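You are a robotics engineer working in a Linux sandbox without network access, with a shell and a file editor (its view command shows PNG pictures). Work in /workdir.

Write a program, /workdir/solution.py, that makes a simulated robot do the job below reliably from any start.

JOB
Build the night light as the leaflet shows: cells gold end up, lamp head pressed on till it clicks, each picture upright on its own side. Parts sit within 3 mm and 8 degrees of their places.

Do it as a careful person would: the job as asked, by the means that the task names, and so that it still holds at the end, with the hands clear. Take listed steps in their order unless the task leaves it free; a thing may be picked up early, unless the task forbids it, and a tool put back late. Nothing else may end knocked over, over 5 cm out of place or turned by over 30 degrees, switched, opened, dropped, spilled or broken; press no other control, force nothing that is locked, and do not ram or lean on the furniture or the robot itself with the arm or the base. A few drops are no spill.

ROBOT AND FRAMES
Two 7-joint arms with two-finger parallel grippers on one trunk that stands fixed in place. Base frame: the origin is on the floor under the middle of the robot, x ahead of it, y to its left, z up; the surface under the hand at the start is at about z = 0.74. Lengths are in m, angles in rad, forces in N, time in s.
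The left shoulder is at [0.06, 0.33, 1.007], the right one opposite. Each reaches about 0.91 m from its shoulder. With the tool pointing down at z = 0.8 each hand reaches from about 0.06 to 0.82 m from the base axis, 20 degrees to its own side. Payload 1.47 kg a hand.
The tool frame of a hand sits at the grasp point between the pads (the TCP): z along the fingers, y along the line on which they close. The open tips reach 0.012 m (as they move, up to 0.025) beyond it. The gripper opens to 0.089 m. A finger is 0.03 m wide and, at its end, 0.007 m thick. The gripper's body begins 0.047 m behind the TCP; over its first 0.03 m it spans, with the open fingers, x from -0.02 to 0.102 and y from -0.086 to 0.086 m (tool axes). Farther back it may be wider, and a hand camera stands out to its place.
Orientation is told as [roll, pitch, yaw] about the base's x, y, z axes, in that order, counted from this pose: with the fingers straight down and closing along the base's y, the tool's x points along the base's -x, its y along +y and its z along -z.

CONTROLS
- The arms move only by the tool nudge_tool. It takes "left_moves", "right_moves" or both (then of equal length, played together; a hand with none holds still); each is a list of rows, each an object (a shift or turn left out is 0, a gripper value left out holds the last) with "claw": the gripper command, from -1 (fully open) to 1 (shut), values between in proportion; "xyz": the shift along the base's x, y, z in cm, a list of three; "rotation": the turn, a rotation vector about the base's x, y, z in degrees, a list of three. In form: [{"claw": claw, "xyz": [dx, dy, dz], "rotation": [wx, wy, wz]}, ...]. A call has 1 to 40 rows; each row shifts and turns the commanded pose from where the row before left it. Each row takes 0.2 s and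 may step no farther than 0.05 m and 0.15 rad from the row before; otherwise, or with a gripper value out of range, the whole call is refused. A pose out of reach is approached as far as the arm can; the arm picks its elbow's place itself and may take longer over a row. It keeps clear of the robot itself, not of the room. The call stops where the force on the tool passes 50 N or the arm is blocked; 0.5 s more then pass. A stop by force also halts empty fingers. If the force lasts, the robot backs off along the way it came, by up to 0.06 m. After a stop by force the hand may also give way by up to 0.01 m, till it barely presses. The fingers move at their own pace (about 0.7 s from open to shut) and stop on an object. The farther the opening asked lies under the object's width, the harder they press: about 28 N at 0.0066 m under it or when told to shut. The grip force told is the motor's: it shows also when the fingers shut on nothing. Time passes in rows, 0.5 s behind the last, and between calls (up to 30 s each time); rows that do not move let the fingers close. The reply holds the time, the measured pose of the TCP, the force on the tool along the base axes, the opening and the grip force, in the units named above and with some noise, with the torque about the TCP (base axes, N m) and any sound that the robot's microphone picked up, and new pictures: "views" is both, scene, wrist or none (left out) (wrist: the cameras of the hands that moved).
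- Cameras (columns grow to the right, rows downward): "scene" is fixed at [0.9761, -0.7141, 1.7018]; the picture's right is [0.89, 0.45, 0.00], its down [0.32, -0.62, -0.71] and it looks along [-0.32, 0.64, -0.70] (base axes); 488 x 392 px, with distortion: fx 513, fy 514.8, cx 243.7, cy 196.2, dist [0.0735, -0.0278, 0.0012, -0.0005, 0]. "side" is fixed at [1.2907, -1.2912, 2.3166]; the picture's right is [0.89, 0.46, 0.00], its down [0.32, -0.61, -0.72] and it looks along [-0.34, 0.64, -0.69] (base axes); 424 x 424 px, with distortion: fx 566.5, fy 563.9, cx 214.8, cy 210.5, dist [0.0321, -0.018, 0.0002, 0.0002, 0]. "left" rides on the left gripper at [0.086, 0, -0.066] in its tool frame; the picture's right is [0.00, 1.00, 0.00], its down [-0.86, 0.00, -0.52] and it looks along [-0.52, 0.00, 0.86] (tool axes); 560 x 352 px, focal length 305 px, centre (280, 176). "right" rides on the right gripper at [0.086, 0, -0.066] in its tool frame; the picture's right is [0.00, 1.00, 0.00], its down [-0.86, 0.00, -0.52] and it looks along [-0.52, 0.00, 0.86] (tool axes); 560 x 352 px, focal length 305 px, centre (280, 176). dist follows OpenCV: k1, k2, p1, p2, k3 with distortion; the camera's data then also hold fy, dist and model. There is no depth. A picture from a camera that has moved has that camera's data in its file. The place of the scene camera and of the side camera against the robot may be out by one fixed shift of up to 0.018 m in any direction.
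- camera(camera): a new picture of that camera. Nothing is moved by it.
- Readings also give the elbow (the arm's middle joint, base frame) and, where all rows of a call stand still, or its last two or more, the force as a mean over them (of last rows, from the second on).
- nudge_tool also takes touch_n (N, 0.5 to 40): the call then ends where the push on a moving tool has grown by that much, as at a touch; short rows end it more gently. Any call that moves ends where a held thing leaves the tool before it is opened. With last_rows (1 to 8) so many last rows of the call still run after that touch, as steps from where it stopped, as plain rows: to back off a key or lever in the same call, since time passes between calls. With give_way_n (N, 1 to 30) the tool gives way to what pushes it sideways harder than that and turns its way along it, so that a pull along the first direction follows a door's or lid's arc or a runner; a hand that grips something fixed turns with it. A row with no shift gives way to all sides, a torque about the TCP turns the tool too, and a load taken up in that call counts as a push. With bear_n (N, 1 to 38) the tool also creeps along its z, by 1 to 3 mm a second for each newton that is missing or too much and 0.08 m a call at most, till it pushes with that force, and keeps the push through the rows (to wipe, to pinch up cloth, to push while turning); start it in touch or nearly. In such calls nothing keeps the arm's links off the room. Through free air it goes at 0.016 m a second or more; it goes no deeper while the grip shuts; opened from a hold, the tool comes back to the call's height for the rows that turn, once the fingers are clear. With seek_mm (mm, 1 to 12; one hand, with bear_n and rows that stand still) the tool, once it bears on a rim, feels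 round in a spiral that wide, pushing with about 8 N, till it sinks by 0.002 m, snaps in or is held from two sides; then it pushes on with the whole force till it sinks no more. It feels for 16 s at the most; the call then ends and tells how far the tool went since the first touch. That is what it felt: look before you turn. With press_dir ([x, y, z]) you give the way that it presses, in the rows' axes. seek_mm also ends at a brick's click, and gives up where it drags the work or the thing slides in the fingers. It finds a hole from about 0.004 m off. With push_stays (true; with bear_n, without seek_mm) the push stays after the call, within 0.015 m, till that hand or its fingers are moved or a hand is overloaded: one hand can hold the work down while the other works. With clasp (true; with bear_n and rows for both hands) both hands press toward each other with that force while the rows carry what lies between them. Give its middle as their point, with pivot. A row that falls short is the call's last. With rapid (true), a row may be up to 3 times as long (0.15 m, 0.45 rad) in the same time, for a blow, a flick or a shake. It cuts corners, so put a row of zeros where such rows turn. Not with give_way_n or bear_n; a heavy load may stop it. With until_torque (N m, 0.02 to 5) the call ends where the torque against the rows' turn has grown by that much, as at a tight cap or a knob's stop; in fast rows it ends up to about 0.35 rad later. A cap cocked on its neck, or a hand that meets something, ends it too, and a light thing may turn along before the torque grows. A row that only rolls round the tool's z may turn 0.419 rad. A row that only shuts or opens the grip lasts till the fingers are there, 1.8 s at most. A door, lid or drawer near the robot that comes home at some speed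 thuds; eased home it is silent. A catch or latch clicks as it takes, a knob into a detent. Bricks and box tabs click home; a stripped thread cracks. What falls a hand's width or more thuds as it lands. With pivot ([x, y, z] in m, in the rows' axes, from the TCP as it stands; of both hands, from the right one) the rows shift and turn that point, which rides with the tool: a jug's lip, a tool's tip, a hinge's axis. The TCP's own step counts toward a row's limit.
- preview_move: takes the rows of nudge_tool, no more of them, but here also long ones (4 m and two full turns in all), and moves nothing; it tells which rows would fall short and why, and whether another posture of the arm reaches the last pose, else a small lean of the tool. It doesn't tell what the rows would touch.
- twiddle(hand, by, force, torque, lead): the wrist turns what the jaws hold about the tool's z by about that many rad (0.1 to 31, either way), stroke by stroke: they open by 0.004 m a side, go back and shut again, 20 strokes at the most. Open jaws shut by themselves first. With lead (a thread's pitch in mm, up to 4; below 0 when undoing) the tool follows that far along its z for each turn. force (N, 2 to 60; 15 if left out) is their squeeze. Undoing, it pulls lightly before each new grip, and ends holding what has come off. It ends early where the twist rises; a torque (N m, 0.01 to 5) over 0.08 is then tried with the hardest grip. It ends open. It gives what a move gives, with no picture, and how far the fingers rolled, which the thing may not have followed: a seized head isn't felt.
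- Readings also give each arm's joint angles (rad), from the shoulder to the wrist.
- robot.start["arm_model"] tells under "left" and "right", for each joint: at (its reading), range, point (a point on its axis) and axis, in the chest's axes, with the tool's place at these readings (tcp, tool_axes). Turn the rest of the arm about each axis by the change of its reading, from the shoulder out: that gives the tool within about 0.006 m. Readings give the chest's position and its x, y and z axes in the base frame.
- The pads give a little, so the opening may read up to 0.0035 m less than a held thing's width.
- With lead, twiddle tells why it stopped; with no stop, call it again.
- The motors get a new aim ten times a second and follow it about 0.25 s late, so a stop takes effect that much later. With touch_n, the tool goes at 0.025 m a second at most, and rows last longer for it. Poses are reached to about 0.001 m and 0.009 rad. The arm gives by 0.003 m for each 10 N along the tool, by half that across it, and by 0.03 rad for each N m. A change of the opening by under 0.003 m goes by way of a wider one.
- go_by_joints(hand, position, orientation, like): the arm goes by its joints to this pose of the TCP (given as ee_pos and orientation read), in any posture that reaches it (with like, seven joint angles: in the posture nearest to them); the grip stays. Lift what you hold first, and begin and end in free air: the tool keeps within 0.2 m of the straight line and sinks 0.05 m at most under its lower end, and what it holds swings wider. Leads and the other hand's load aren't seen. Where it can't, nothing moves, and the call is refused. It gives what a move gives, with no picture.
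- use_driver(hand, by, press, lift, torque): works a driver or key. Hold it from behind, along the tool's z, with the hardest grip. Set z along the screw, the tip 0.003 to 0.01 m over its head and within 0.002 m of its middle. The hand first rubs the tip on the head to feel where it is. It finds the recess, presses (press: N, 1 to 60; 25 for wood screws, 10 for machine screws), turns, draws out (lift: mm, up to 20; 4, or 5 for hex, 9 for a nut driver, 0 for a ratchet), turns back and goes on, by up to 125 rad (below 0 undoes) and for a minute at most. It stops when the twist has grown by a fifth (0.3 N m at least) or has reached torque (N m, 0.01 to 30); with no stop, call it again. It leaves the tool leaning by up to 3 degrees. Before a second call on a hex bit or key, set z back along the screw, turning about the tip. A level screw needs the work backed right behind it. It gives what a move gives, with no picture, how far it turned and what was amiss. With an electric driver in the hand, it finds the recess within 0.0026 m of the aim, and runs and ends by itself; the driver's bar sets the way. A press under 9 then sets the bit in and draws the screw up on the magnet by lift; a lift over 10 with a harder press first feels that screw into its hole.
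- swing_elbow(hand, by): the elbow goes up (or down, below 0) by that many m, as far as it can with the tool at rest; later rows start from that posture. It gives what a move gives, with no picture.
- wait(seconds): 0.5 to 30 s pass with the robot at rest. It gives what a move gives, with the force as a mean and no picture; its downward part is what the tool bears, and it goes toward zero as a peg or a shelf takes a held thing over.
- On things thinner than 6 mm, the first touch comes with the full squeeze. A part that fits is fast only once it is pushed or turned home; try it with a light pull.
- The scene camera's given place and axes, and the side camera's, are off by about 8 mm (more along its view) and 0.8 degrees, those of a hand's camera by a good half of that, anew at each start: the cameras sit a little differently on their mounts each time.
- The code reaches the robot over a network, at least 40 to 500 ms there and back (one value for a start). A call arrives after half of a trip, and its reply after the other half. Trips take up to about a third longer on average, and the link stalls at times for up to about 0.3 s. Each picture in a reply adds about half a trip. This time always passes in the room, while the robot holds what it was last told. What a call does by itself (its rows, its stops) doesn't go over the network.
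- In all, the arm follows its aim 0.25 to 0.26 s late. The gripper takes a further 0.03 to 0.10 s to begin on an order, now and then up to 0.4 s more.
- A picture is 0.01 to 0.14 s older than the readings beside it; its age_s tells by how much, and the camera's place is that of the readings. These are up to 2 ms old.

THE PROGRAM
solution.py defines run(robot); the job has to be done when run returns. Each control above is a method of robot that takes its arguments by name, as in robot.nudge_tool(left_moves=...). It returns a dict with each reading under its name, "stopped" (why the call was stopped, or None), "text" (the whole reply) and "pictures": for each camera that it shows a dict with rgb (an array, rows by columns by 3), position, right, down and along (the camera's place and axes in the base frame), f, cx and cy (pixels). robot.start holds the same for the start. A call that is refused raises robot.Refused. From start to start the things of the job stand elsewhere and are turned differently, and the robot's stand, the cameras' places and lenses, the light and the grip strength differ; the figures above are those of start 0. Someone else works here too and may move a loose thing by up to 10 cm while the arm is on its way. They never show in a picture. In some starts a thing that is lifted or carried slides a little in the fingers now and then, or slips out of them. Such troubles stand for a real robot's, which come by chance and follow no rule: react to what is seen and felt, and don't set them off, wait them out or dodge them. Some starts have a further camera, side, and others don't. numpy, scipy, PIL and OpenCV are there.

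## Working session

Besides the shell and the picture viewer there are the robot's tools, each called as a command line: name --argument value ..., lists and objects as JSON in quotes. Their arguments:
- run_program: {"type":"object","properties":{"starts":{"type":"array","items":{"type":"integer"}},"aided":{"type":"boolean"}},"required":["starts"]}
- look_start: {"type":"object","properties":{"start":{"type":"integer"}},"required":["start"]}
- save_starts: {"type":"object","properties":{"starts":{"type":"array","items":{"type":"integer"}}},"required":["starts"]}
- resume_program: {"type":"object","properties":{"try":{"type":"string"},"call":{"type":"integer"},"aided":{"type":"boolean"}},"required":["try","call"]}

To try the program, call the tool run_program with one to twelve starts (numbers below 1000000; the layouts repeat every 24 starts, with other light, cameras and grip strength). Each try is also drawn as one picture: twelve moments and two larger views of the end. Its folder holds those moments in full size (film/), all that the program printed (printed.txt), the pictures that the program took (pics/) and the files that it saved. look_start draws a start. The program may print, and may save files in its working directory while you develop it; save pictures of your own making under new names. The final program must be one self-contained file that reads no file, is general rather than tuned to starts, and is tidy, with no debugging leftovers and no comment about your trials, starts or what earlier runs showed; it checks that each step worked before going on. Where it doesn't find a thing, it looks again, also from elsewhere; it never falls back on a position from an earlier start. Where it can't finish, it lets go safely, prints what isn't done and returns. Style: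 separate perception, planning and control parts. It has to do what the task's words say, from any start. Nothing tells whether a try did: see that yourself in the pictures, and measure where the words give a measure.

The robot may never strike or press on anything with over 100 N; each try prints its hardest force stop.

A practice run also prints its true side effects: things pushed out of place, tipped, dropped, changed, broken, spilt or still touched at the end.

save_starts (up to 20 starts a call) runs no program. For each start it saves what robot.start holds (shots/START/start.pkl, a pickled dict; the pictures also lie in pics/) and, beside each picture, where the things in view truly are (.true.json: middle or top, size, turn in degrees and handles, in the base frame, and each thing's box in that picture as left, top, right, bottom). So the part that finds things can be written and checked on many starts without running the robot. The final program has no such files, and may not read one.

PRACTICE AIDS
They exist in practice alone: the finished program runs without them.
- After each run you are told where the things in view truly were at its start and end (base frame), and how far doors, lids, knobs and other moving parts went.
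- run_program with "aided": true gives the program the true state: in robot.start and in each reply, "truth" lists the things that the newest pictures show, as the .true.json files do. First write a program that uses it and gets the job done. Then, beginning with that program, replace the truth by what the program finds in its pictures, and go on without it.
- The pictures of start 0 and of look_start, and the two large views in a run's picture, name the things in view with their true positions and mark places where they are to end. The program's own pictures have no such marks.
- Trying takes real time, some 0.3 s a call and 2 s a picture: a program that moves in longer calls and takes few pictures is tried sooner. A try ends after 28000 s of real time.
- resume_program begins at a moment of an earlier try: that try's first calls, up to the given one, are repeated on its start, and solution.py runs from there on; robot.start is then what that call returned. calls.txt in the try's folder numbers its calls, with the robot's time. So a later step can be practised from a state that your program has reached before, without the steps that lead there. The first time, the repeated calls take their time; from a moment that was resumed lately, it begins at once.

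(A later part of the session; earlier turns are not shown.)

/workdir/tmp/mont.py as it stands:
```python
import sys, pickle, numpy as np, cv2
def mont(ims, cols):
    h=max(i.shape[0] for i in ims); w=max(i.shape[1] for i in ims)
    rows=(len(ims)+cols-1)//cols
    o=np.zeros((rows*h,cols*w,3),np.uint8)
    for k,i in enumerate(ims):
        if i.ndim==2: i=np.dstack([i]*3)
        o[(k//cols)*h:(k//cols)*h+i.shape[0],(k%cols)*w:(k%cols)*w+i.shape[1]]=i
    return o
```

run_program --starts '[2]' --aided true

```text
start 2: the program ran to its end; ended at 402 s after 156 calls; force stops 0; side effects: nl post1 is still touched; picture: runs/009_start2/film.png
truly, at the start (base frame, m): night light base middle [0.549, 0.004, 0.759], turned -50.0 degrees; battery cell middle [0.42, 0.184, 0.77], turned -40.0 degrees; battery cell middle [0.466, 0.146, 0.77], turned -40.0 degrees; grooved post middle [0.455, 0.226, 0.812], turned -40.0 degrees; grooved post middle [0.501, 0.188, 0.812], turned -40.0 degrees; grooved post middle [0.49, 0.269, 0.812], turned -130.0 degrees; grooved post middle [0.536, 0.23, 0.812], turned 50.0 degrees; cat panel middle [0.734, -0.026, 0.8], turned -37.0 degrees; moon panel middle [0.686, -0.091, 0.8], turned -37.0 degrees; cloud panel middle [0.758, 0.006, 0.8], turned -37.0 degrees; star panel middle [0.71, -0.059, 0.8], turned -37.0 degrees; top frame middle [0.362, 0.091, 0.745], turned -47.0 degrees; lantern roof middle [0.644, -0.214, 0.764], turned 62.0 degrees; lamp head middle [0.405, -0.037, 0.771], turned -78.0 degrees; post holder middle [0.478, 0.206, 0.749], turned -40.0 degrees; panel holder middle [0.722, -0.044, 0.755], turned -37.0 degrees
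truly, at the end (base frame, m): night light base middle [0.55, 0.01, 0.759], turned -51.0 degrees; battery cell middle [0.546, 0.019, 0.784], turned -153.0 degrees; battery cell middle [0.557, 0.005, 0.784], turned 5.0 degrees; grooved post middle [0.486, 0.019, 0.813], turned -52.0 degrees; grooved post middle [0.546, -0.054, 0.934], turned 39.0 degrees; grooved post middle [0.49, 0.268, 0.812], turned -130.0 degrees; grooved post middle [0.536, 0.23, 0.812], turned 50.0 degrees; cat panel middle [0.734, -0.026, 0.8], turned -37.0 degrees; moon panel middle [0.686, -0.091, 0.8], turned -37.0 degrees; cloud panel middle [0.758, 0.006, 0.8], turned -37.0 degrees; star panel middle [0.71, -0.059, 0.8], turned -37.0 degrees; top frame middle [0.362, 0.091, 0.745], turned -47.0 degrees; lantern roof middle [0.644, -0.214, 0.764], turned 62.0 degrees; lamp head middle [0.552, 0.012, 0.802], turned -69.0 degrees; panel holder middle [0.722, -0.044, 0.755], turned -37.0 degrees; post holder middle [0.478, 0.206, 0.749], turned -40.0 degrees
~~~^^^^^^
  File "solution.py", line 1032, in send
    self.note(self.robot.nudge_tool(**{self.name + "_moves": rows[first:first + 40]}, **options))
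              ~~~~~~~~~~~~~~~~~~~~~^^^^^^^^^^^^^^^^^^^^^^^^^^^^^^^^^^^^^^^^^^^^^^^^^^^^^^^^^^^^^
  File "solution.py", line 1294, in call
    r = getattr(self.r, k)(**kw); self.n += 1; self.last = r
           ~~~~~~~~~~~~^^
Refused: row 1 steps farther than a row can; nothing moved
```

```bash
cd /workdir && cut -c1-260 runs/009_start2/log.txt | head -230
```

```text
      #1 l 1r [0. 0. 0.]   -> [ 418.   198.4 1091.2] F [-0.2 -0.  -0.4] g 0.0888  
      #2 r 2r [ 0.   0.  55.9]   -> [ 443.7 -131.6 1089. ] F [-0.1  0.6 -0.9] g 0.0889  
      #3 r 26r [-112.2 -317.5    1.9]   -> [ 330.  -447.6 1092.6] F [ 0.5 -0.4 -0.3] g 0.0889  
      #4 l 28r [ 12.6  42.7 -22.6] (-1)  -> [ 431.9  241.7 1068.9] F [-0.7  0.2 -0.1] g 0.0888  
      #5 l 1r [0. 0. 0.]  {'views': 'wrist'} -> [ 432.   241.6 1068.9] F [-0.1  0.2 -0.3] g 0.0888  
      #6 l 5r [152.7  11.7  -0.1] (-1)  -> [ 584.4  252.9 1068.8] F [-0.1 -0.5  0. ] g 0.0888  
      #7 l 1r [0. 0. 0.]  {'views': 'wrist'} -> [ 583.9  253.  1068.8] F [-0.1 -0.2  0. ] g 0.0888  
      #8 l 10r [-253.   196.6   20.7]   -> [ 329.2  450.8 1089.3] F [ 0.  -0.8 -0.5] g 0.0888  
      #9 r 12r [ 65.3 419.5 -22.7] (-1)  -> [ 396.3  -28.5 1070.5] F [ 1.1 -0.5 -0.1] g 0.0889  
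      #10 r 1r [0. 0. 0.]  {'views': 'wrist'} -> [ 396.5  -28.9 1070.6] F [-0.2  0.  -0.2] g 0.0889  
      #11 r 7r [213.5   7.8  -0.7] (-1)  -> [ 610.4  -22.4 1070.2] F [ 0.4 -0.2 -0.3] g 0.0889  
      #12 r 1r [0. 0. 0.]  {'views': 'wrist'} -> [ 610.1  -22.4 1070. ] F [-0.1 -0.2 -0. ] g 0.0889  
search base 0.8385
search post holder 0.8542
search panel holder 0.816
search top frame 0.9042
search roof 0.9576
search lamp head 0.8936
search leaflet 0.8721
      #13 r 20r [ -52.8   17.4 -204.2]   -> [556.8  -4.1 866.9] F [ 1.  -0.4  0. ] g 0.0889  
      #14 r 1r [0. 0. 0.]  {'views': 'wrist'} -> [556.8  -4.  866.8] F [ 0.  -0.3  0. ] g 0.0889  
      #15 r 16r [ 9.9 25.3 -0.6]   -> [567.4  21.4 866.2] F [ 0.4 -1.3 -0.1] g 0.0889  
      #16 r 1r [0. 0. 0.]  {'views': 'wrist'} -> [567.4  21.1 866.7] F [-0.1  0.1  0.3] g 0.0889  
      #17 r 16r [-28.8   0.7  -0.9]   -> [538.1  21.4 864.9] F [0.  0.  0.5] g 0.0889  
      #18 r 1r [0. 0. 0.]  {'views': 'wrist'} -> [538.1  21.4 865. ] F [-0.2  0.1 -0. ] g 0.0889  
      #19 r 21r [-206.5 -470.9  225.9]   -> [ 331.6 -449.4 1091.9] F [ 0.9 -0.5 -1.1] g 0.0889  
      #20 l 21r [ 209.5 -450.8 -224.7]   -> [541.   -1.3 865.2] F [0.3 0.2 0.2] g 0.0888  
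      #21 l 1r [0. 0. 0.]  {'views': 'wrist'} -> [541.2  -0.9 865.2] F [ 0.3  0.2 -0.1] g 0.0888  
      #22 l 16r [25.6  2.3 -0.4]   -> [567.2   2.9 866.6] F [-0.2 -1.1 -0.1] g 0.0888  
      #23 l 1r [0. 0. 0.]  {'views': 'wrist'} -> [567.    2.8 866.7] F [-0.1 -0.1  0.1] g 0.0888  
      #24 l 16r [-10.7  24.5  -1.5]   -> [556.6  26.6 864.1] F [-1.2 -0.4  0.1] g 0.0888  
      #25 l 1r [0. 0. 0.]  {'views': 'wrist'} -> [556.6  26.5 864.1] F [ 0.1  0.1 -0. ] g 0.0888  
camera left [-0.52 -2.21 -3.27 -7.44  6.46  1.11 -0.   -0.   -0.09]
camera right [ 1.19 -1.18 -3.59 -0.54  7.52  6.42  0.27  1.23  1.2 ]
found base [0.55   0.0065 0.74  ] 39.95 0.848
found post holder [0.4769 0.2073 0.74  ] -39.61 0.9297
found panel holder [ 0.721  -0.0421  0.74  ] 143.1 0.9256
found top frame [0.3613 0.0926 0.74  ] 43.18 0.938
found roof [ 0.6432 -0.2128  0.74  ] 61.62 0.9345
found lamp head [ 0.4039 -0.0362  0.74  ] -1.091e-12 0.9144
found leaflet [0.7316 0.1829 0.74  ] -59.29 0.8826
tab (1.22 1.315 1.151 1.694)
colours [0.92 0.97 1.   0.99]
== cell left [0. 0. 0.] 0.014
      #26 l 7r [-138.3  149.8  -20.7] (0.4157)  -> [418.6 176.8 841.8] F [-0.2  0.4  0.5] g 0.0255  
      #27 l 1r [0. 0. 0.]  {'views': 'wrist'} -> [418.8 176.7 842. ] F [-0.2  0.3  0.2] g 0.0255  
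remeasure post holder [0.0796 0.2577 0.    ] -0.1353 (0.861 409) 0.8116
   shown 1 pick
      #28 l 2r [-0.3  0.1  1.2]   -> [417.9 176.6 843.7] F [-0.4 -0.5  0.7] g 0.0255  
      #29 l 2r [ 0.4  0.2 -0.2]   -> [419.1 176.7 844. ] F [-0.7  0.7 -0.8] g 0.0255  
      #30 l 2r [-0.5  0.1 -0.4]   -> [417.7 177.4 843.1] F [-0.7  0.1  0.7] g 0.0255  
      #31 l 2r [ 0.6 -0.4  0.3]   -> [418.9 177.5 844.3] F [0.4 0.4 0.4] g 0.0255  
      #32 l 2r [-0.4 -0.5 -0.7]   -> [418.3 176.1 843.1] F [ 0.6 -0.6  0.3] g 0.0255  
      #33 l 2r [0.1 0.6 0.3]   -> [418.3 176.2 843. ] F [ 0.6 -0.3  0.7] g 0.0255  
      #34 l 2r [0.1 0.5 0.4]   -> [418.9 177.2 844.3] F [ 0.   1.2 -0.5] g 0.0255  
      #35 l 2r [-0.4 -0.3 -0.7]   -> [418.3 176.4 844.2] F [ 0.1 -0.3  0.1] g 0.0255  
      #36 l 9r [  0.   0. -40.]  {'touch_n': 4} -> [417.3 177.2 803. ] F [0.2 0.3 0.2] g 0.0255  
      #37 l 2r [ 0.9 -0.3  0.4]   -> [418.9 177.1 804.5] F [ 0.3 -0.5 -0.2] g 0.0255  
      #38 l 2r [-0.4 -0.2 -0.8]   -> [418.4 176.1 804.1] F [-0.5 -0.2 -0.2] g 0.0255  
      #39 l 2r [ 0.   0.6 -0.5]   -> [418.  176.9 804.1] F [ 1.3 -0.1  1.2] g 0.0255  
      #40 l 2r [ 0.3 -0.  -0.5]   -> [418.4 177.1 803.1] F [-0.9  0.7  0.4] g 0.0255  
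      #41 l 2r [0. 0. 0.] (1)  -> [418.4 177.1 803.1] F [ 0.3 -0.2  0.2] g 0.0146  
gripped 0.0146 [ 6.75  0.25 57.47] [ 7.    0.   57.86]
      #42 l 5r [ 0.  0. 24.]   -> [418.7 177.3 827. ] F [-0.1  0.4  0. ] g 0.0146  
      #43 l 20r [ 121.1 -161.    16.1]   -> [540.1  15.5 842.6] F [ 0.3 -0.9 -1.1] g 0.0146  
      #44 l 1r [0. 0. 0.]  {'views': 'wrist'} -> [539.9  15.3 842.9] F [-0.2 -0.2 -0.2] g 0.0146  
remeasure base [ 0.1444 -0.0996  0.    ] -0.01885 (0.947 180) 0.9236
in hand [-0.2647 -0.056  -0.2891] [-0.0443  0.5833 -0.0017] (0.9532 30)
   shown 2 put
      #45 l 2r [0.1 0.9 0.1]   -> [540.2  16.9 842.8] F [-0.1  0.4  0.4] g 0.0146  
      #46 l 2r [-0.1 -0.3  0.2]   -> [540.1  16.9 842.8] F [-0.2  0.5 -0.1] g 0.0146  
      #47 l 2r [-0.  -0.3  0.2]   -> [540.2  15.7 842.6] F [ 0.4  0.5 -0.2] g 0.0146  
      #48 l 2r [-0.1  0.6  0.4]   -> [540.3  15.7 843.7] F [-0.2 -0.1 -0.1] g 0.0146  
      #49 l 2r [-0.2  0.6 -0.5]   -> [539.9  17.2 843.2] F [-0.7 -0.2  0. ] g 0.0146  
      #50 l 2r [ 0.1 -0.6 -0.1]   -> [540.2  16.3 843.4] F [ 0.3 -0.2  0. ] g 0.0146  
  hover err [ 0.14 -0.17 36.32] [-0.0751 -0.03    0.0394]
      #51 l 3r [0. 0. 0.]   -> [540.1  16.3 843.4] F [-0.1  0.1 -0.2] g 0.0146  
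      #52 l 9r [  0.   0. -12.]  {'touch_n': 4} -> [539.8  16.9 830.6] F [ 0.3  0.6 -0.7] g 0.0146  
  down [-0.26  0.43 23.52] [ 0.37  0.47 -0.49]
      #53 l 9r [  0.   0. -12.]  {'touch_n': 4} -> [540.   16.5 819.4] F [ 0.4 -0.6 -0.6] g 0.0146  
  down [-0.06  0.03 12.32] [ 0.47 -0.73 -0.39]
      #54 l 9r [  0.   0. -12.]  {'touch_n': 4} -> [539.7  16.6 817.4] F [-0.5  0.  -0.1] g 0.0146 stopped in row 6 (left hand): the force on the tool changed by as much as was asked; the commanded pose now lies on the row's line, as far along as the tool got 
  down [-0.36  0.13 10.32] [-0.43 -0.13  0.11]
      #55 l 3r [0. 0. 0.]  {'bear_n': 10, 'seek_mm': 4, 'press_dir': [0, 0, -1]} -> [541.3  19.8 816. ] F [-1.   0.4  7.8] g 0.0146  left joints allow a turn about the tool's z of: [3.665, -2.618] / the left tool went since the first touch: [0.0015, 0.0033, -0
  seek [1.55 3.89 8.91] [-0.94  0.25  7.99]
      #56 l 3r [0. 0. 0.]   -> [541.3  19.6 816. ] F [-0.5  6.9  7. ] g 0.0146  
  rest [1.54 3.68 8.91] [-0.39  6.74  7.23]
      #57 l 2r [0. 0. 0.] (0.4157)  -> [541.   19.7 816. ] F [-0.2 -0.2  0.4] g 0.0264  
      #58 l 6r [ 0.  0. 40.]   -> [538.4  15.4 853. ] F [ 0.1  0.8 -0.2] g 0.0264  
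      #59 l 1r [0. 0. 0.]  {'views': 'wrist'} -> [538.5  15.3 852.7] F [ 0.1 -0.  -0.2] g 0.0264  
remeasure base [0.38 1.76 0.  ] -0.4026 (0.2364 192) 0.4349
placed (0.2279 21)
   shown 3 after
   truth battery cell [0.546 0.017 0.784] -152 0 (0.76 0.809)
   truth battery cell [0.466 0.146 0.77 ] -40 0 (0.746 0.795)
   truth night light base [0.55  0.008 0.759] -50 0 (0.74 0.778)
time 232
== cell left [0. 0. 0.] 0.014
      #60 l 8r [-72.3 123.6  -8.9] (0.4157)  -> [465.9 138.2 843.8] F [ 1.5 -0.7 -0.2] g 0.0264  
      #61 l 1r [0. 0. 0.]  {'views': 'wrist'} -> [465.6 138.  843.8] F [ 0.1 -0.1 -0.4] g 0.0264  
remeasure post holder [-0.178  -0.3247  0.    ] 0.2063 (0.8605 211) 0.8812
   shown 4 pick
      #62 l 2r [ 0.8  0.5 -0.2]   -> [466.8 138.5 844. ] F [-0.1 -0.6  0.2] g 0.0264  
      #63 l 9r [  0.   0. -40.]  {'touch_n': 4} -> [466.9 140.2 803.3] F [-0.1  0.4 -0.6] g 0.0264  
      #64 l 2r [-0.2 -1.3  0.2]   -> [466.8 138.7 803.9] F [0.  0.3 0.4] g 0.0264  
      #65 l 2r [0. 0. 0.] (1)  -> [466.9 138.8 803.9] F [-0.1 -0.1 -0.2] g 0.0141  
gripped 0.0141 [-6.68  0.04 58.22] [-7.    0.   57.86]
      #66 l 5r [ 0.  0. 24.]   -> [466.9 138.3 828.1] F [ 0.1 -1.   0. ] g 0.0141  
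      #67 l 9r [  94.7 -142.    15.8]   -> [561.6  -2.1 844.1] F [-0.8 -0.4  0.4] g 0.0141  
      #68 l 1r [0. 0. 0.]  {'views': 'wrist'} -> [561.6  -2.1 844. ] F [ 0.  -0.  -0.2] g 0.0141  
remeasure base [0.15 2.77 0.  ] -0.03748 (0.9894 149) 0.9008
in hand [-0.2935  0.0768 -0.3102] [-0.0226  0.3656 -0.001 ] (0.9524 21)
   shown 5 put
      #69 l 2r [ 0.3  0.5 -0.1]   -> [562.7  -1.3 843.7] F [ 0.2 -0.4 -0.4] g 0.0141  
      #70 l 2r [-0.6 -0.1  0.1]   -> [561.   -3.  843.9] F [-0.1  0.1  0. ] g 0.0141  
      #71 l 2r [ 0.9  1.4 -0. ]   -> [562.2  -1.6 843.5] F [-0.6  1.1 -0.7] g 0.0141  
      #72 l 2r [-0.1  0.2  0.3]   -> [561.9  -0.5 844.4] F [-0.9  0.1 -0.3] g 0.0141  
      #73 l 2r [ 0.1 -0.7 -0.4]   -> [562.3  -1.8 843.5] F [ 0.9  0.  -0.2] g 0.0141  
      #74 l 2r [-0.2  0.4  0.3]   -> [562.   -0.9 844.5] F [1.  0.3 0.3] g 0.0141  
      #75 l 2r [ 0.1 -0.3 -0.5]   -> [562.3  -1.9 844.5] F [ 0.   0.2 -0.5] g 0.0141  
      #76 l 2r [-0.2  0.5 -0.5]   -> [561.5  -1.5 843.8] F [0.5 0.2 0.3] g 0.0141  
  hover err [-0.57 -0.18 35.92] [-0.148   0.0561 -0.1016]
      #77 l 3r [0. 0. 0.]   -> [561.6  -1.4 843.7] F [ 0.  -0.  -0.4] g 0.0141  
      #78 l 9r [  0.   0. -12.]  {'touch_n': 4} -> [561.5  -1.2 830.8] F [-0.2  0.9 -0.9] g 0.0141  
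  down [-0.58  0.11 22.92] [-0.22  0.91 -0.52]
      #79 l 9r [  0.   0. -12.]  {'touch_n': 4} -> [561.7  -1.8 819.8] F [ 0.1  0.4 -0.8] g 0.0141  
  down [-0.38 -0.49 11.92] [ 0.08  0.41 -0.42]
      #80 l 9r [  0.   0. -12.]  {'touch_n': 4} -> [561.7  -1.6 818. ] F [-0.9  0.6  0.2] g 0.0141 stopped in row 5 (left hand): the force on the tool changed by as much as was asked; the commanded pose now lies on the row's line, as far along as the tool got 
  down [-0.38 -0.29 10.12] [-0.92  0.61  0.58]
      #81 l 3r [0. 0. 0.]  {'bear_n': 10, 'seek_mm': 4, 'press_dir': [0, 0, -1]} -> [563.6  -0.6 815.6] F [-0.4  0.5  7.7] g 0.0142  left joints allow a turn about the tool's z of: [3.316, -2.793] / the left tool went since the first touch: [0.0015, 0.0014, -0
  seek [1.87 0.99 7.72] [-0.47  0.48  8.04]
      #82 l 3r [0. 0. 0.]   -> [563.5  -0.8 815.6] F [-0.5  3.5  8.2] g 0.0142  
  rest [1.77 0.79 7.72] [-0.51  3.51  8.56]
      #83 l 2r [0. 0. 0.] (0.4157)  -> [563.2  -0.9 815.7] F [ 0.2 -0.   0.3] g 0.0261  
      #84 l 6r [ 0.  0. 40.]   -> [562.6  -1.1 851.3] F [-0.3  0.5  0.2] g 0.0261  
      #85 l 1r [0. 0. 0.]  {'views': 'wrist'} -> [562.4  -1.1 850.9] F [-0.1 -0.1  0. ] g 0.0261  
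remeasure base [1.42 1.53 0.  ] -0.2289 (0.8986 182) 0.8285
placed (0.727 22)
   shown 6 after
   truth battery cell [0.547 0.018 0.784] -153 0 (0.76 0.809)
   truth battery cell [0.558 0.005 0.784] 5 0 (0.76 0.809)
   truth night light base [0.551 0.009 0.759] -51 0 (0.74 0.778)
time 359.7
== lamp head left [0. 0. 0.] 0.046
      #86 l 6r [-157.7  -35.4  -21.5] (-0.3933)  -> [402.7 -35.2 829.4] F [-0.4 -0.2  0.1] g 0.062  
      #87 l 1r [0. 0. 0.]  {'views': 'wrist'} -> [403.  -35.  829.2] F [-0.2  0.1  0. ] g 0.062  
remeasure lamp head [0.095  0.2086 0.    ] 4.58e-13 (0.9757 95) 0.8615
   shown 7 pick
      #88 l 2r [ 1.5 -1.2  0.1]   -> [404.2 -36.9 830.2] F [-1.2 -0.6 -0.1] g 0.062  
      #89 l 2r [ 0.6  0.3 -0.7]   -> [405.6 -36.5 829.3] F [ 0.8  0.2 -0.7] g 0.062  
      #90 l 2r [-0.5  0.   0.1]   -> [405.5 -36.5 829.3] F [0.  0.8 0.1] g 0.062  
      #91 l 9r [  0.   0. -40.]  {'touch_n': 4} -> [405.1 -37.7 790.3] F [ 0.5 -0.3  0.1] g 0.062  
      #92 l 2r [-0.1  1.  -0.7]   -> [405.1 -37.5 789.4] F [-0.3 -0.4 -0.4] g 0.062  
      #93 l 2r [-0.1  0.8 -0. ]   -> [404.9 -36.4 789.3] F [ 0.4 -0.2 -0.1] g 0.062  
      #94 l 2r [0. 0. 0.] (1)  -> [404.9 -36.4 789.3] F [-0.2  0.1  0. ] g 0.0459  
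gripped 0.0459 [ 0.02  0.11 49.55] [ 0.    0.   49.63]
      #95 l 5r [ 0.  0. 20.]   -> [405.8 -35.9 808.4] F [ 0.7  0.3 -0.5] g 0.0459  
      #96 l 8r [147.1  47.9  48.9]   -> [554.5  12.6 857.3] F [ 0.1 -0.1 -0.1] g 0.0459  
      #97 l 1r [0. 0. 0.]  {'views': 'wrist'} -> [554.2  12.4 857.5] F [-0.2  0.1 -0.6] g 0.0459  
remeasure base [-0.0108 -0.1599 -0.    ] -0.02069 (0.9365 134) 0.9164
in hand [0.0842 0.002  0.063 ] [ 0.0181  0.0054 -0.0005] (0.9999 76)
   shown 8 put
      #98 l 2r [-1.1 -0.1  0.1]   -> [553.1  12.1 857.3] F [-0.6  0.3 -0.7] g 0.0459  
  hover err [ 0.16 -0.2  37.73] [-0.0151  0.1449 -0.242 ]
      #99 l 3r [0. 0. 0.]   -> [553.   12.1 857.2] F [-0.   0.  -0.2] g 0.0459  
      #100 l 9r [  0.   0. -12.]  {'touch_n': 4} -> [552.1  11.3 845.7] F [ 0.6 -0.7  0. ] g 0.0459  
  down [-0.84 -1.   26.13] [ 0.65 -0.74  0.25]
      #101 l 9r [  0.   0. -12.]  {'touch_n': 4} -> [551.9  11.8 834.7] F [ 0.4  0.8 -0.8] g 0.0459  
  down [-1.04 -0.5  15.13] [ 0.45  0.76 -0.55]
      #102 l 9r [  0.   0. -12.]  {'touch_n': 4} -> [551.5  12.2 827.5] F [ 0.2 -0.2  0.2] g 0.0459 stopped in row 9 (left hand): the force on the tool changed by as much as was asked; the commanded pose now lies on the row's line, as far along as the tool got
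  down [-1.04 -0.14  7.93] [ 0.25 -0.24  0.45]
      #103 l 3r [0. 0. 0.]  {'bear_n': 25, 'seek_mm': 4, 'press_dir': [0, 0, -1]} -> [552.   12.2 819.4] F [0.1 1.4 5.6] g 0.0459 stopped in row 3 (left hand): it sank and bears again, or is held from two sides; the commanded pose is now the measured one left 
  seek [-0.7988 -0.0722 -0.1746] [0.11 1.31 5.86]
      #104 l 3r [0. 0. 0.]   -> [552.   12.2 819.4] F [-0.6  0.4  0.3] g 0.0459  
  rest [-0.7988 -0.0722 -0.1746] [-0.5   0.36  0.54]
      #105 l 2r [0. 0. 0.] (-0.3933)  -> [552.1  12.3 819.4] F [-0.  -0.1  0.2] g 0.0621  
      #106 l 6r [ 0.  0. 40.]   -> [553.   11.6 860.2] F [-0.1 -0.4  0.6] g 0.0621  
      #107 l 1r [0. 0. 0.]  {'views': 'wrist'} -> [553.1  11.6 860. ] F [-0.4  0.3  0. ] g 0.0621  
remeasure base [-0.7219  0.4151  0.    ] 0.02403 (0.9733 225) 0.8845
placed (1 93)
   shown 9 after
   truth lamp head [0.552 0.012 0.802] -69 0 (0.77 0.833)
   truth night light base [0.551 0.01  0.759] -51 0 (0.74 0.778)
time 412
== post left [  0.   0. 180.] 0.018
      #108 l 10r [-98.8 214.2  43.3] (0.3258)  -> [452.6 226.9 903.1] F [-0.5 -0.2 -0.6] g 0.03  
      #109 l 1r [0. 0. 0.]  {'views': 'wrist'} -> [452.7 226.8 903.3] F [-0.4  0.3  0.2] g 0.03  
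remeasure post holder [ 0.2281  0.0362 -0.    ] -0.04211 (0.8836 576) 0.8606
   shown 10 pick
      #110 l 2r [ 1.6 -0.6  0.3]   -> [454.5 226.1 903.2] F [0.2 0.1 0.5] g 0.03  
      #111 l 9r [  0.   0. -40.]  {'touch_n': 4} -> [455.4 224.6 863.6] F [ 0.1 -0.9 -0.2] g 0.03  
      #112 l 2r [-0.6  1.2  0.1]   -> [455.5 226.4 863.6] F [0.  0.3 0.1] g 0.03  
      #113 l 2r [-0.7 -0.2  0.1]   -> [454.4 226.2 864.7] F [1.  0.  0.5] g 0.03  
      #114 l 2r [ 0.2 -0.1 -0.8]   -> [454.1 227.3 863.7] F [-0.2  0.1 -0.2] g 0.03  
      #115 l 2r [ 0.4 -1.   0. ]   -> [454.6 225.5 863.7] F [ 0.4 -0.9 -0.3] g 0.03  
      #116 l 2r [0.  0.5 0. ]   -> [454.1 225.5 862.7] F [-0.1 -2.3 -0.4] g 0.03  
      #117 l 2r [0.4 0.5 0.8]   -> [454.2 225.6 863.7] F [-0.6  0.1  0.2] g 0.03  
      #118 l 2r [0.4 0.4 0. ]   -> [454.3 226.9 863.8] F [ 1.1  0.  -0.3] g 0.03  
      #119 l 2r [ 0.3 -0.6 -0.1]   -> [455.6 226.1 862.7] F [ 0.3  0.  -0.1] g 0.03  
      #120 l 2r [0. 0. 0.] (1)  -> [455.5 226.1 862.7] F [ 0.1 -0.   0.1] g 0.0178  
gripped 0.0178 [ -0.66   0.55 104.82] [  0.     0.   105.82]
      #121 l 5r [ 0.  0. 24.]   -> [455.3 226.3 887.2] F [-0.5  0.1 -0.4] g 0.0178  
      #122 l 9r [  31.5 -207.4   -2.5]   -> [485.7  16.7 884.7] F [ 0.3  0.4 -0.4] g 0.0178  
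      #123 l 1r [0. 0. 0.]  {'views': 'wrist'} -> [485.5  16.8 884.7] F [ 0.5 -0.1 -0.2] g 0.0178  
remeasure base [0.0441 0.1742 0.    ] 0.03007 (1 145) 0.9224
in hand [ 0.1977 -0.3444  0.2599] [-0.1676 -0.2454 -0.0005] (0.7555 88)
   shown 11 put
      #124 l 2r [0.8 1.6 0.1]   -> [486.6  19.3 884.5] F [ 0.6  0.2 -0.2] g 0.0178  
      #125 l 2r [-0.1 -0.4  0.3]   -> [487.3  19.1 884.4] F [ 0.  -0.2  0.3] g 0.0178  
      #126 l 2r [-0.7 -0.2  0.3]   -> [486.3  19.  885.3] F [ 0.  -0.2  0.4] g 0.0178  
      #127 l 2r [ 0.2 -0.1 -0.4]   -> [487.2  19.3 885.3] F [ 0.4  0.7 -0.8] g 0.0178  
      #128 l 2r [-0.7 -0.4 -0.4]   -> [486.4  19.2 885. ] F [-0.1  0.6  0. ] g 0.0178  
      #129 l 2r [ 0.1 -0.3 -0.1]   -> [487.3  19.4 885. ] F [-0.1  0.  -0.4] g 0.0178  
      #130 l 2r [-0.6 -0.5 -0.1]   -> [486.7  18.2 884.4] F [-0.3 -0.2  0.7] g 0.0178  
      #131 l 2r [-0.3  0.5  0.3]   -> [485.8  18.2 884.1] F [-0.4 -0.2 -0.5] g 0.0178  
  hover err [-0.74 -0.67 19.28] [-0.0208  0.0514 -0.1006]
      #132 l 3r [0. 0. 0.]   -> [485.9  18.3 884.2] F [-0.  -0.  -0.3] g 0.0178  
      #133 l 9r [  0.   0. -12.]  {'touch_n': 4} -> [486.   19.4 873.3] F [-1.2 -0.9  0.4] g 0.0178  
  down [-0.4   0.51  8.47] [-1.19 -0.88  0.73]
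      #134 l 9r [  0.   0. -12.]  {'touch_n': 4} -> [485.5  18.8 863.7] F [ 0.5  0.9 -0.5] g 0.0178 stopped in row 9 (left hand): the force on the tool changed by as much as was asked; the commanded pose now lies on the row's line, as far along as the tool got
  down [-0.9633 -0.0073 -1.1251] [ 0.51  0.92 -0.17]
      #135 l 3r [0. 0. 0.]  {'bear_n': 10, 'seek_mm': 4, 'press_dir': [0, 0, -1]} -> [486.1  18.2 859.9] F [-0.1  0.2  7.6] g 0.0178  left joints allow a turn about the tool's z of: [3.491, -2.967] / the left tool went since the first touch: [0.0001, 0.0, -0.0
  seek [ 0.13 -0.88 -4.93] [-0.05  0.24  7.88]
      #136 l 3r [0. 0. 0.]   -> [486.   18.3 859.9] F [1.1 0.1 5.9] g 0.0178  
  rest [ 0.03 -0.78 -4.93] [1.14 0.08 6.23]
      #137 l 2r [0. 0. 0.] (0.3258)  -> [486.   18.4 860. ] F [0.1 0.2 0. ] g 0.03  
      #138 l 6r [ 0.  0. 40.]   -> [483.6  20.1 895.7] F [0.3 0.1 0. ] g 0.03  
      #139 l 1r [0. 0. 0.]  {'views': 'wrist'} -> [483.3  19.8 895.4] F [-0.1  0.   0.2] g 0.03  
remeasure base [-0.0601  0.1212  0.    ] 0.2501 (0.898 275) 0.8534
placed (0.7842 130)
```

```bash
cd /workdir && cut -c1-200 runs/009_start2/log.txt | tail -n +231 | grep -v ' 2r '; grep -n '#103\|#55' runs/009_start2/log.txt | cut -c 200-; python3 - <<'E'
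import pickle
f=open('runs/009_start2/replies.pkl','rb'); R=[]
while True:
    try: R.append(pickle.load(f))
    except EOFError: break
for i in (54,55,103): print(R[i][2].keys(), R[i][2]['text'],'\n')
import sys; sys.path.insert(0,'tmp')
from mont import *
cv2.imwrite('tmp/m.png',mont([cv2.resize(cv2.imread(f'runs/009_start2/{n}.jpg'),None,fx=.75,fy=.75,interpolation=cv2.INTER_AREA) for n in ('o001_pick','o005_put','o008_put','o010_pick','o011_put','o012_after')],2))
E
```

```text
   shown 12 after
   truth grooved post [0.486 0.019 0.813] -52 0 (0.747 0.879)
   truth grooved post [0.501 0.188 0.812] -40 0 (0.746 0.878)
   truth grooved post [0.49  0.268 0.812] -130 0 (0.746 0.878)
   truth grooved post [0.536 0.23  0.812] 50 0 (0.746 0.878)
   truth post holder [0.478 0.206 0.749] -40 0 (0.74 0.758)
   truth night light base [0.55  0.01  0.759] -51 0 (0.74 0.778)
time 505.7
== post left [  0.   0. 180.] 0.018
      #140 l 8r [ 17.5 167.9   8.1] (0.3258)  -> [501.6 189.  904.3] F [-0.2 -0.8 -0.7] g 0.03  
      #141 l 1r [0. 0. 0.]  {'views': 'wrist'} -> [501.8 189.  904.5] F [-0.3 -0.  -0.2] g 0.03  
remeasure post holder [-0.106   0.1801 -0.    ] -0.02584 (0.8982 355) 0.8747
   shown 13 pick
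      #143 l 9r [  0.   0. -40.]  {'touch_n': 4} -> [500.5 186.1 863.5] F [ 0.   0.  -0.1] g 0.03  
gripped 0.0182 [ -0.     0.58 105.96] [  0.     0.   105.82]
      #153 l 5r [ 0.  0. 24.]   -> [499.7 188.  888.1] F [-0.4  0.1 -0.1] g 0.0182  
      #154 l 18r [  46.  -241.1   -2.3]   -> [544.9 -53.5 985.6] F [-0.2  0.4 -0.1] g 0.0182  
      #155 l 1r [0. 0. 0.]  {'views': 'wrist'} -> [545.  -53.3 985.7] F [ 0.2  0.1 -0.5] g 0.0182  
remeasure base [-0.5067 -0.1788 -0.    ] -0.3625 (0.8937 232) 0.8756
in hand [-0.0162 -0.3342  0.3149] [-0.0797 -0.5159  0.0458] (0.7967 88)
   shown 14 put
Traceback (most recent call last):
  File "solution.py", line 1330, in run
    job.fit_part(*step)
    ~~~~~~~~~~~~^^^^^^^
  File "solution.py", line 1265, in fit_part
    self.put(hand, kind, part, grasp, place @ turned_there)
    ~~~~~~~~^^^^^^^^^^^^^^^^^^^^^^^^^^^^^^^^^^^^^^^^^^^^^^^
  File "solution.py", line 1251, in put
    hand.trim(shifted(seated @ inverse(part.local), Z * hover), part.local[:3, 3])
    ~~~~~~~~~^^^^^^^^^^^^^^^^^^^^^^^^^^^^^^^^^^^^^^^^^^^^^^^^^^^^^^^^^^^^^^^^^^^^^
  File "solution.py", line 1062, in trim
    self.follow([pose(apply(self.tool, point) + 0.8 * error - R @ point, R)])
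    ~~~~~~~~~~~^^^^^^^^^^^^^^^^^^^^^^^^^^^^^^^^^^^^^^^^^^^^^^^^^^^^^^^^^^^^^^
  File "solution.py", line 1046, in follow
    if self.send(rows):
       ~~~~~~~~~^^^^^^
  File "solution.py", line 1032, in send
    self.note(self.robot.nudge_tool(**{self.name + "_moves": rows[first:first + 40]}, **options))
              ~~~~~~~~~~~~~~~~~~~~~^^^^^^^^^^^^^^^^^^^^^^^^^^^^^^^^^^^^^^^^^^^^^^^^^^^^^^^^^^^^^
  File "solution.py", line 1294, in call
    r = getattr(self.r, k)(**kw); self.n += 1; self.last = r
Refused: row 1 steps farther than a row can; nothing moved

 / the left tool went since the first touch: [0.0015, 0.0033, -0.001]
 from two sides; the commanded pose is now the measured one left joints allow a turn about the tool's z of: [3.665, -2.618] / the left tool went since the first touch: [0.0006, 0.0001, -0.0008] / heard: snap / stopped in row 3 (left hand): it sank and bears again, or is held from two sides; the commanded pose is now the measured one
dict_keys(['stopped', 'text', 't', 'left_ee_pos', 'left_orientation', 'left_ft_force', 'left_ft_torque', 'left_finger_gap', 'left_gripper_force', 'left_joint angles', 'left_elbow', 'right_ee_pos', 'right_orientation', 'right_ft_force', 'right_ft_torque', 'right_finger_gap', 'right_gripper_force', 'right_joint angles', 'right_elbow', "left joints allow a turn about the tool's z of", 'chest position', 'chest axes', 'stopped in row 6 (left hand)', 'truth', 'pictures']) t: 151.9
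left_ee_pos: [0.5397, 0.0166, 0.8174]
left_orientation: [-0.003, -0.009, 2.531]
left_ft_force: [-0.5, 0.0, -0.1]
left_ft_torque: [0.03, -0.02, 0.01]
left_finger_gap: 0.0146
left_gripper_force: 22.2
left_joint angles: [2.885, -0.871, -2.072, 1.719, -0.853, 1.105, 0.483]
left_elbow: [0.3043, 0.3465, 1.1764]
right_ee_pos: [0.3318, -0.4489, 1.0917]
right_orientation: [0.002, -0.006, -3.138]
right_ft_force: [0.1, 0.0, -0.7]
right_ft_torque: [0.02, 0.02, 0.03]
right_finger_gap: 0.0889
right_gripper_force: 0.0
right_joint angles: [-0.703, -0.625, 0.201, 2.224, 0.112, 1.536, -0.546]
right_elbow: [-0.0326, -0.2402, 1.2749]
left joints allow a turn about the tool's z of: [3.665, -2.618]
chest position: [0.0, -0.0002, 1.007]
chest axes: [[1.0, 0.0, 0.0], [0.0, 1.0, 0.0], [0.0, 0.0, 1.0]]
stopped in row 6 (left hand): the force on the tool changed by as much as was asked; the commanded pose now lies on the row's line, as far along as the tool got 

dict_keys(['stopped', 'text', 't', 'left_ee_pos', 'left_orientation', 'left_ft_force', 'left_mean force', 'left_ft_torque', 'left_finger_gap', 'left_gripper_force', 'left_joint angles', 'left_elbow', 'right_ee_pos', 'right_orientation', 'right_ft_force', 'right_mean force', 'right_ft_torque', 'right_finger_gap', 'right_gripper_force', 'right_joint angles', 'right_elbow', "left joints allow a turn about the tool's z of", 'the left tool went since the first touch', 'chest position', 'chest axes', 'truth', 'pictures']) t: 169.6
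left_ee_pos: [0.5413, 0.0198, 0.816]
left_orientation: [-0.012, -0.01, 2.55]
left_ft_force: [-0.4, 8.3, 8.3]
left_mean force: [-1.01, 0.38, 7.78]
left_ft_torque: [0.2, -0.04, 0.05]
left_finger_gap: 0.0146
left_gripper_force: 23.5
left_joint angles: [2.875, -0.885, -2.058, 1.716, -0.878, 1.121, 0.51]
left_elbow: [0.3061, 0.3486, 1.1725]
right_ee_pos: [0.3315, -0.449, 1.0918]
right_orientation: [0.002, -0.006, -3.138]
right_ft_force: [-0.5, 0.0, 0.3]
right_mean force: [-0.01, -0.02, 0.0]
right_ft_torque: [-0.01, -0.01, 0.01]
right_finger_gap: 0.0889
right_gripper_force: 0.1
right_joint angles: [-0.702, -0.625, 0.199, 2.224, 0.112, 1.536, -0.546]
right_elbow: [-0.0326, -0.2402, 1.2749]
left joints allow a turn about the tool's z of: [3.665, -2.618]
the left tool went since the first touch: [0.0015, 0.0033, -0.001]
chest position: [-0.0001, -0.0001, 1.007]
chest axes: [[1.0, 0.0, 0.0002], [0.0, 1.0, -0.0002], [-0.0002, 0.0002, 1.0]] 

dict_keys(['stopped', 'text', 't', 'left_ee_pos', 'left_orientation', 'left_ft_force', 'left_mean force', 'left_ft_torque', 'left_finger_gap', 'left_gripper_force', 'left_joint angles', 'left_elbow', 'right_ee_pos', 'right_orientation', 'right_ft_force', 'right_mean force', 'right_ft_torque', 'right_finger_gap', 'right_gripper_force', 'right_joint angles', 'right_elbow', "left joints allow a turn about the tool's z of", 'the left tool went since the first touch', 'chest position', 'chest axes', 'heard', 'stopped in row 3 (left hand)', 'truth', 'pictures']) t: 290.4
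left_ee_pos: [0.552, 0.0122, 0.8194]
left_orientation: [-0.002, 0.002, 2.52]
left_ft_force: [0.8, 0.5, 0.9]
left_mean force: [0.06, 1.35, 5.61]
left_ft_torque: [0.02, 0.04, -0.03]
left_finger_gap: 0.0459
left_gripper_force: 22.5
left_joint angles: [2.882, -0.93, -2.033, 1.665, -0.909, 1.145, 0.482]
left_elbow: [0.3131, 0.3499, 1.1632]
right_ee_pos: [0.3317, -0.4491, 1.0917]
right_orientation: [0.002, -0.006, -3.138]
right_ft_force: [-0.4, 0.3, 0.8]
right_mean force: [0.09, -0.05, -0.02]
right_ft_torque: [0.03, 0.01, 0.01]
right_finger_gap: 0.0889
right_gripper_force: 0.1
right_joint angles: [-0.7, -0.623, 0.199, 2.224, 0.11, 1.536, -0.546]
right_elbow: [-0.0285, -0.2386, 1.2752]
left joints allow a turn about the tool's z of: [3.665, -2.618]
the left tool went since the first touch: [0.0006, 0.0001, -0.0008]
chest position: [0.0, -0.0002, 1.007]
chest axes: [[1.0, 0.0, 0.0], [0.0, 1.0, 0.0], [0.0, 0.0, 1.0]]
heard: snap
stopped in row 3 (left hand): it sank and bears again, or is held from two sides; the commanded pose is now the measured one 
```

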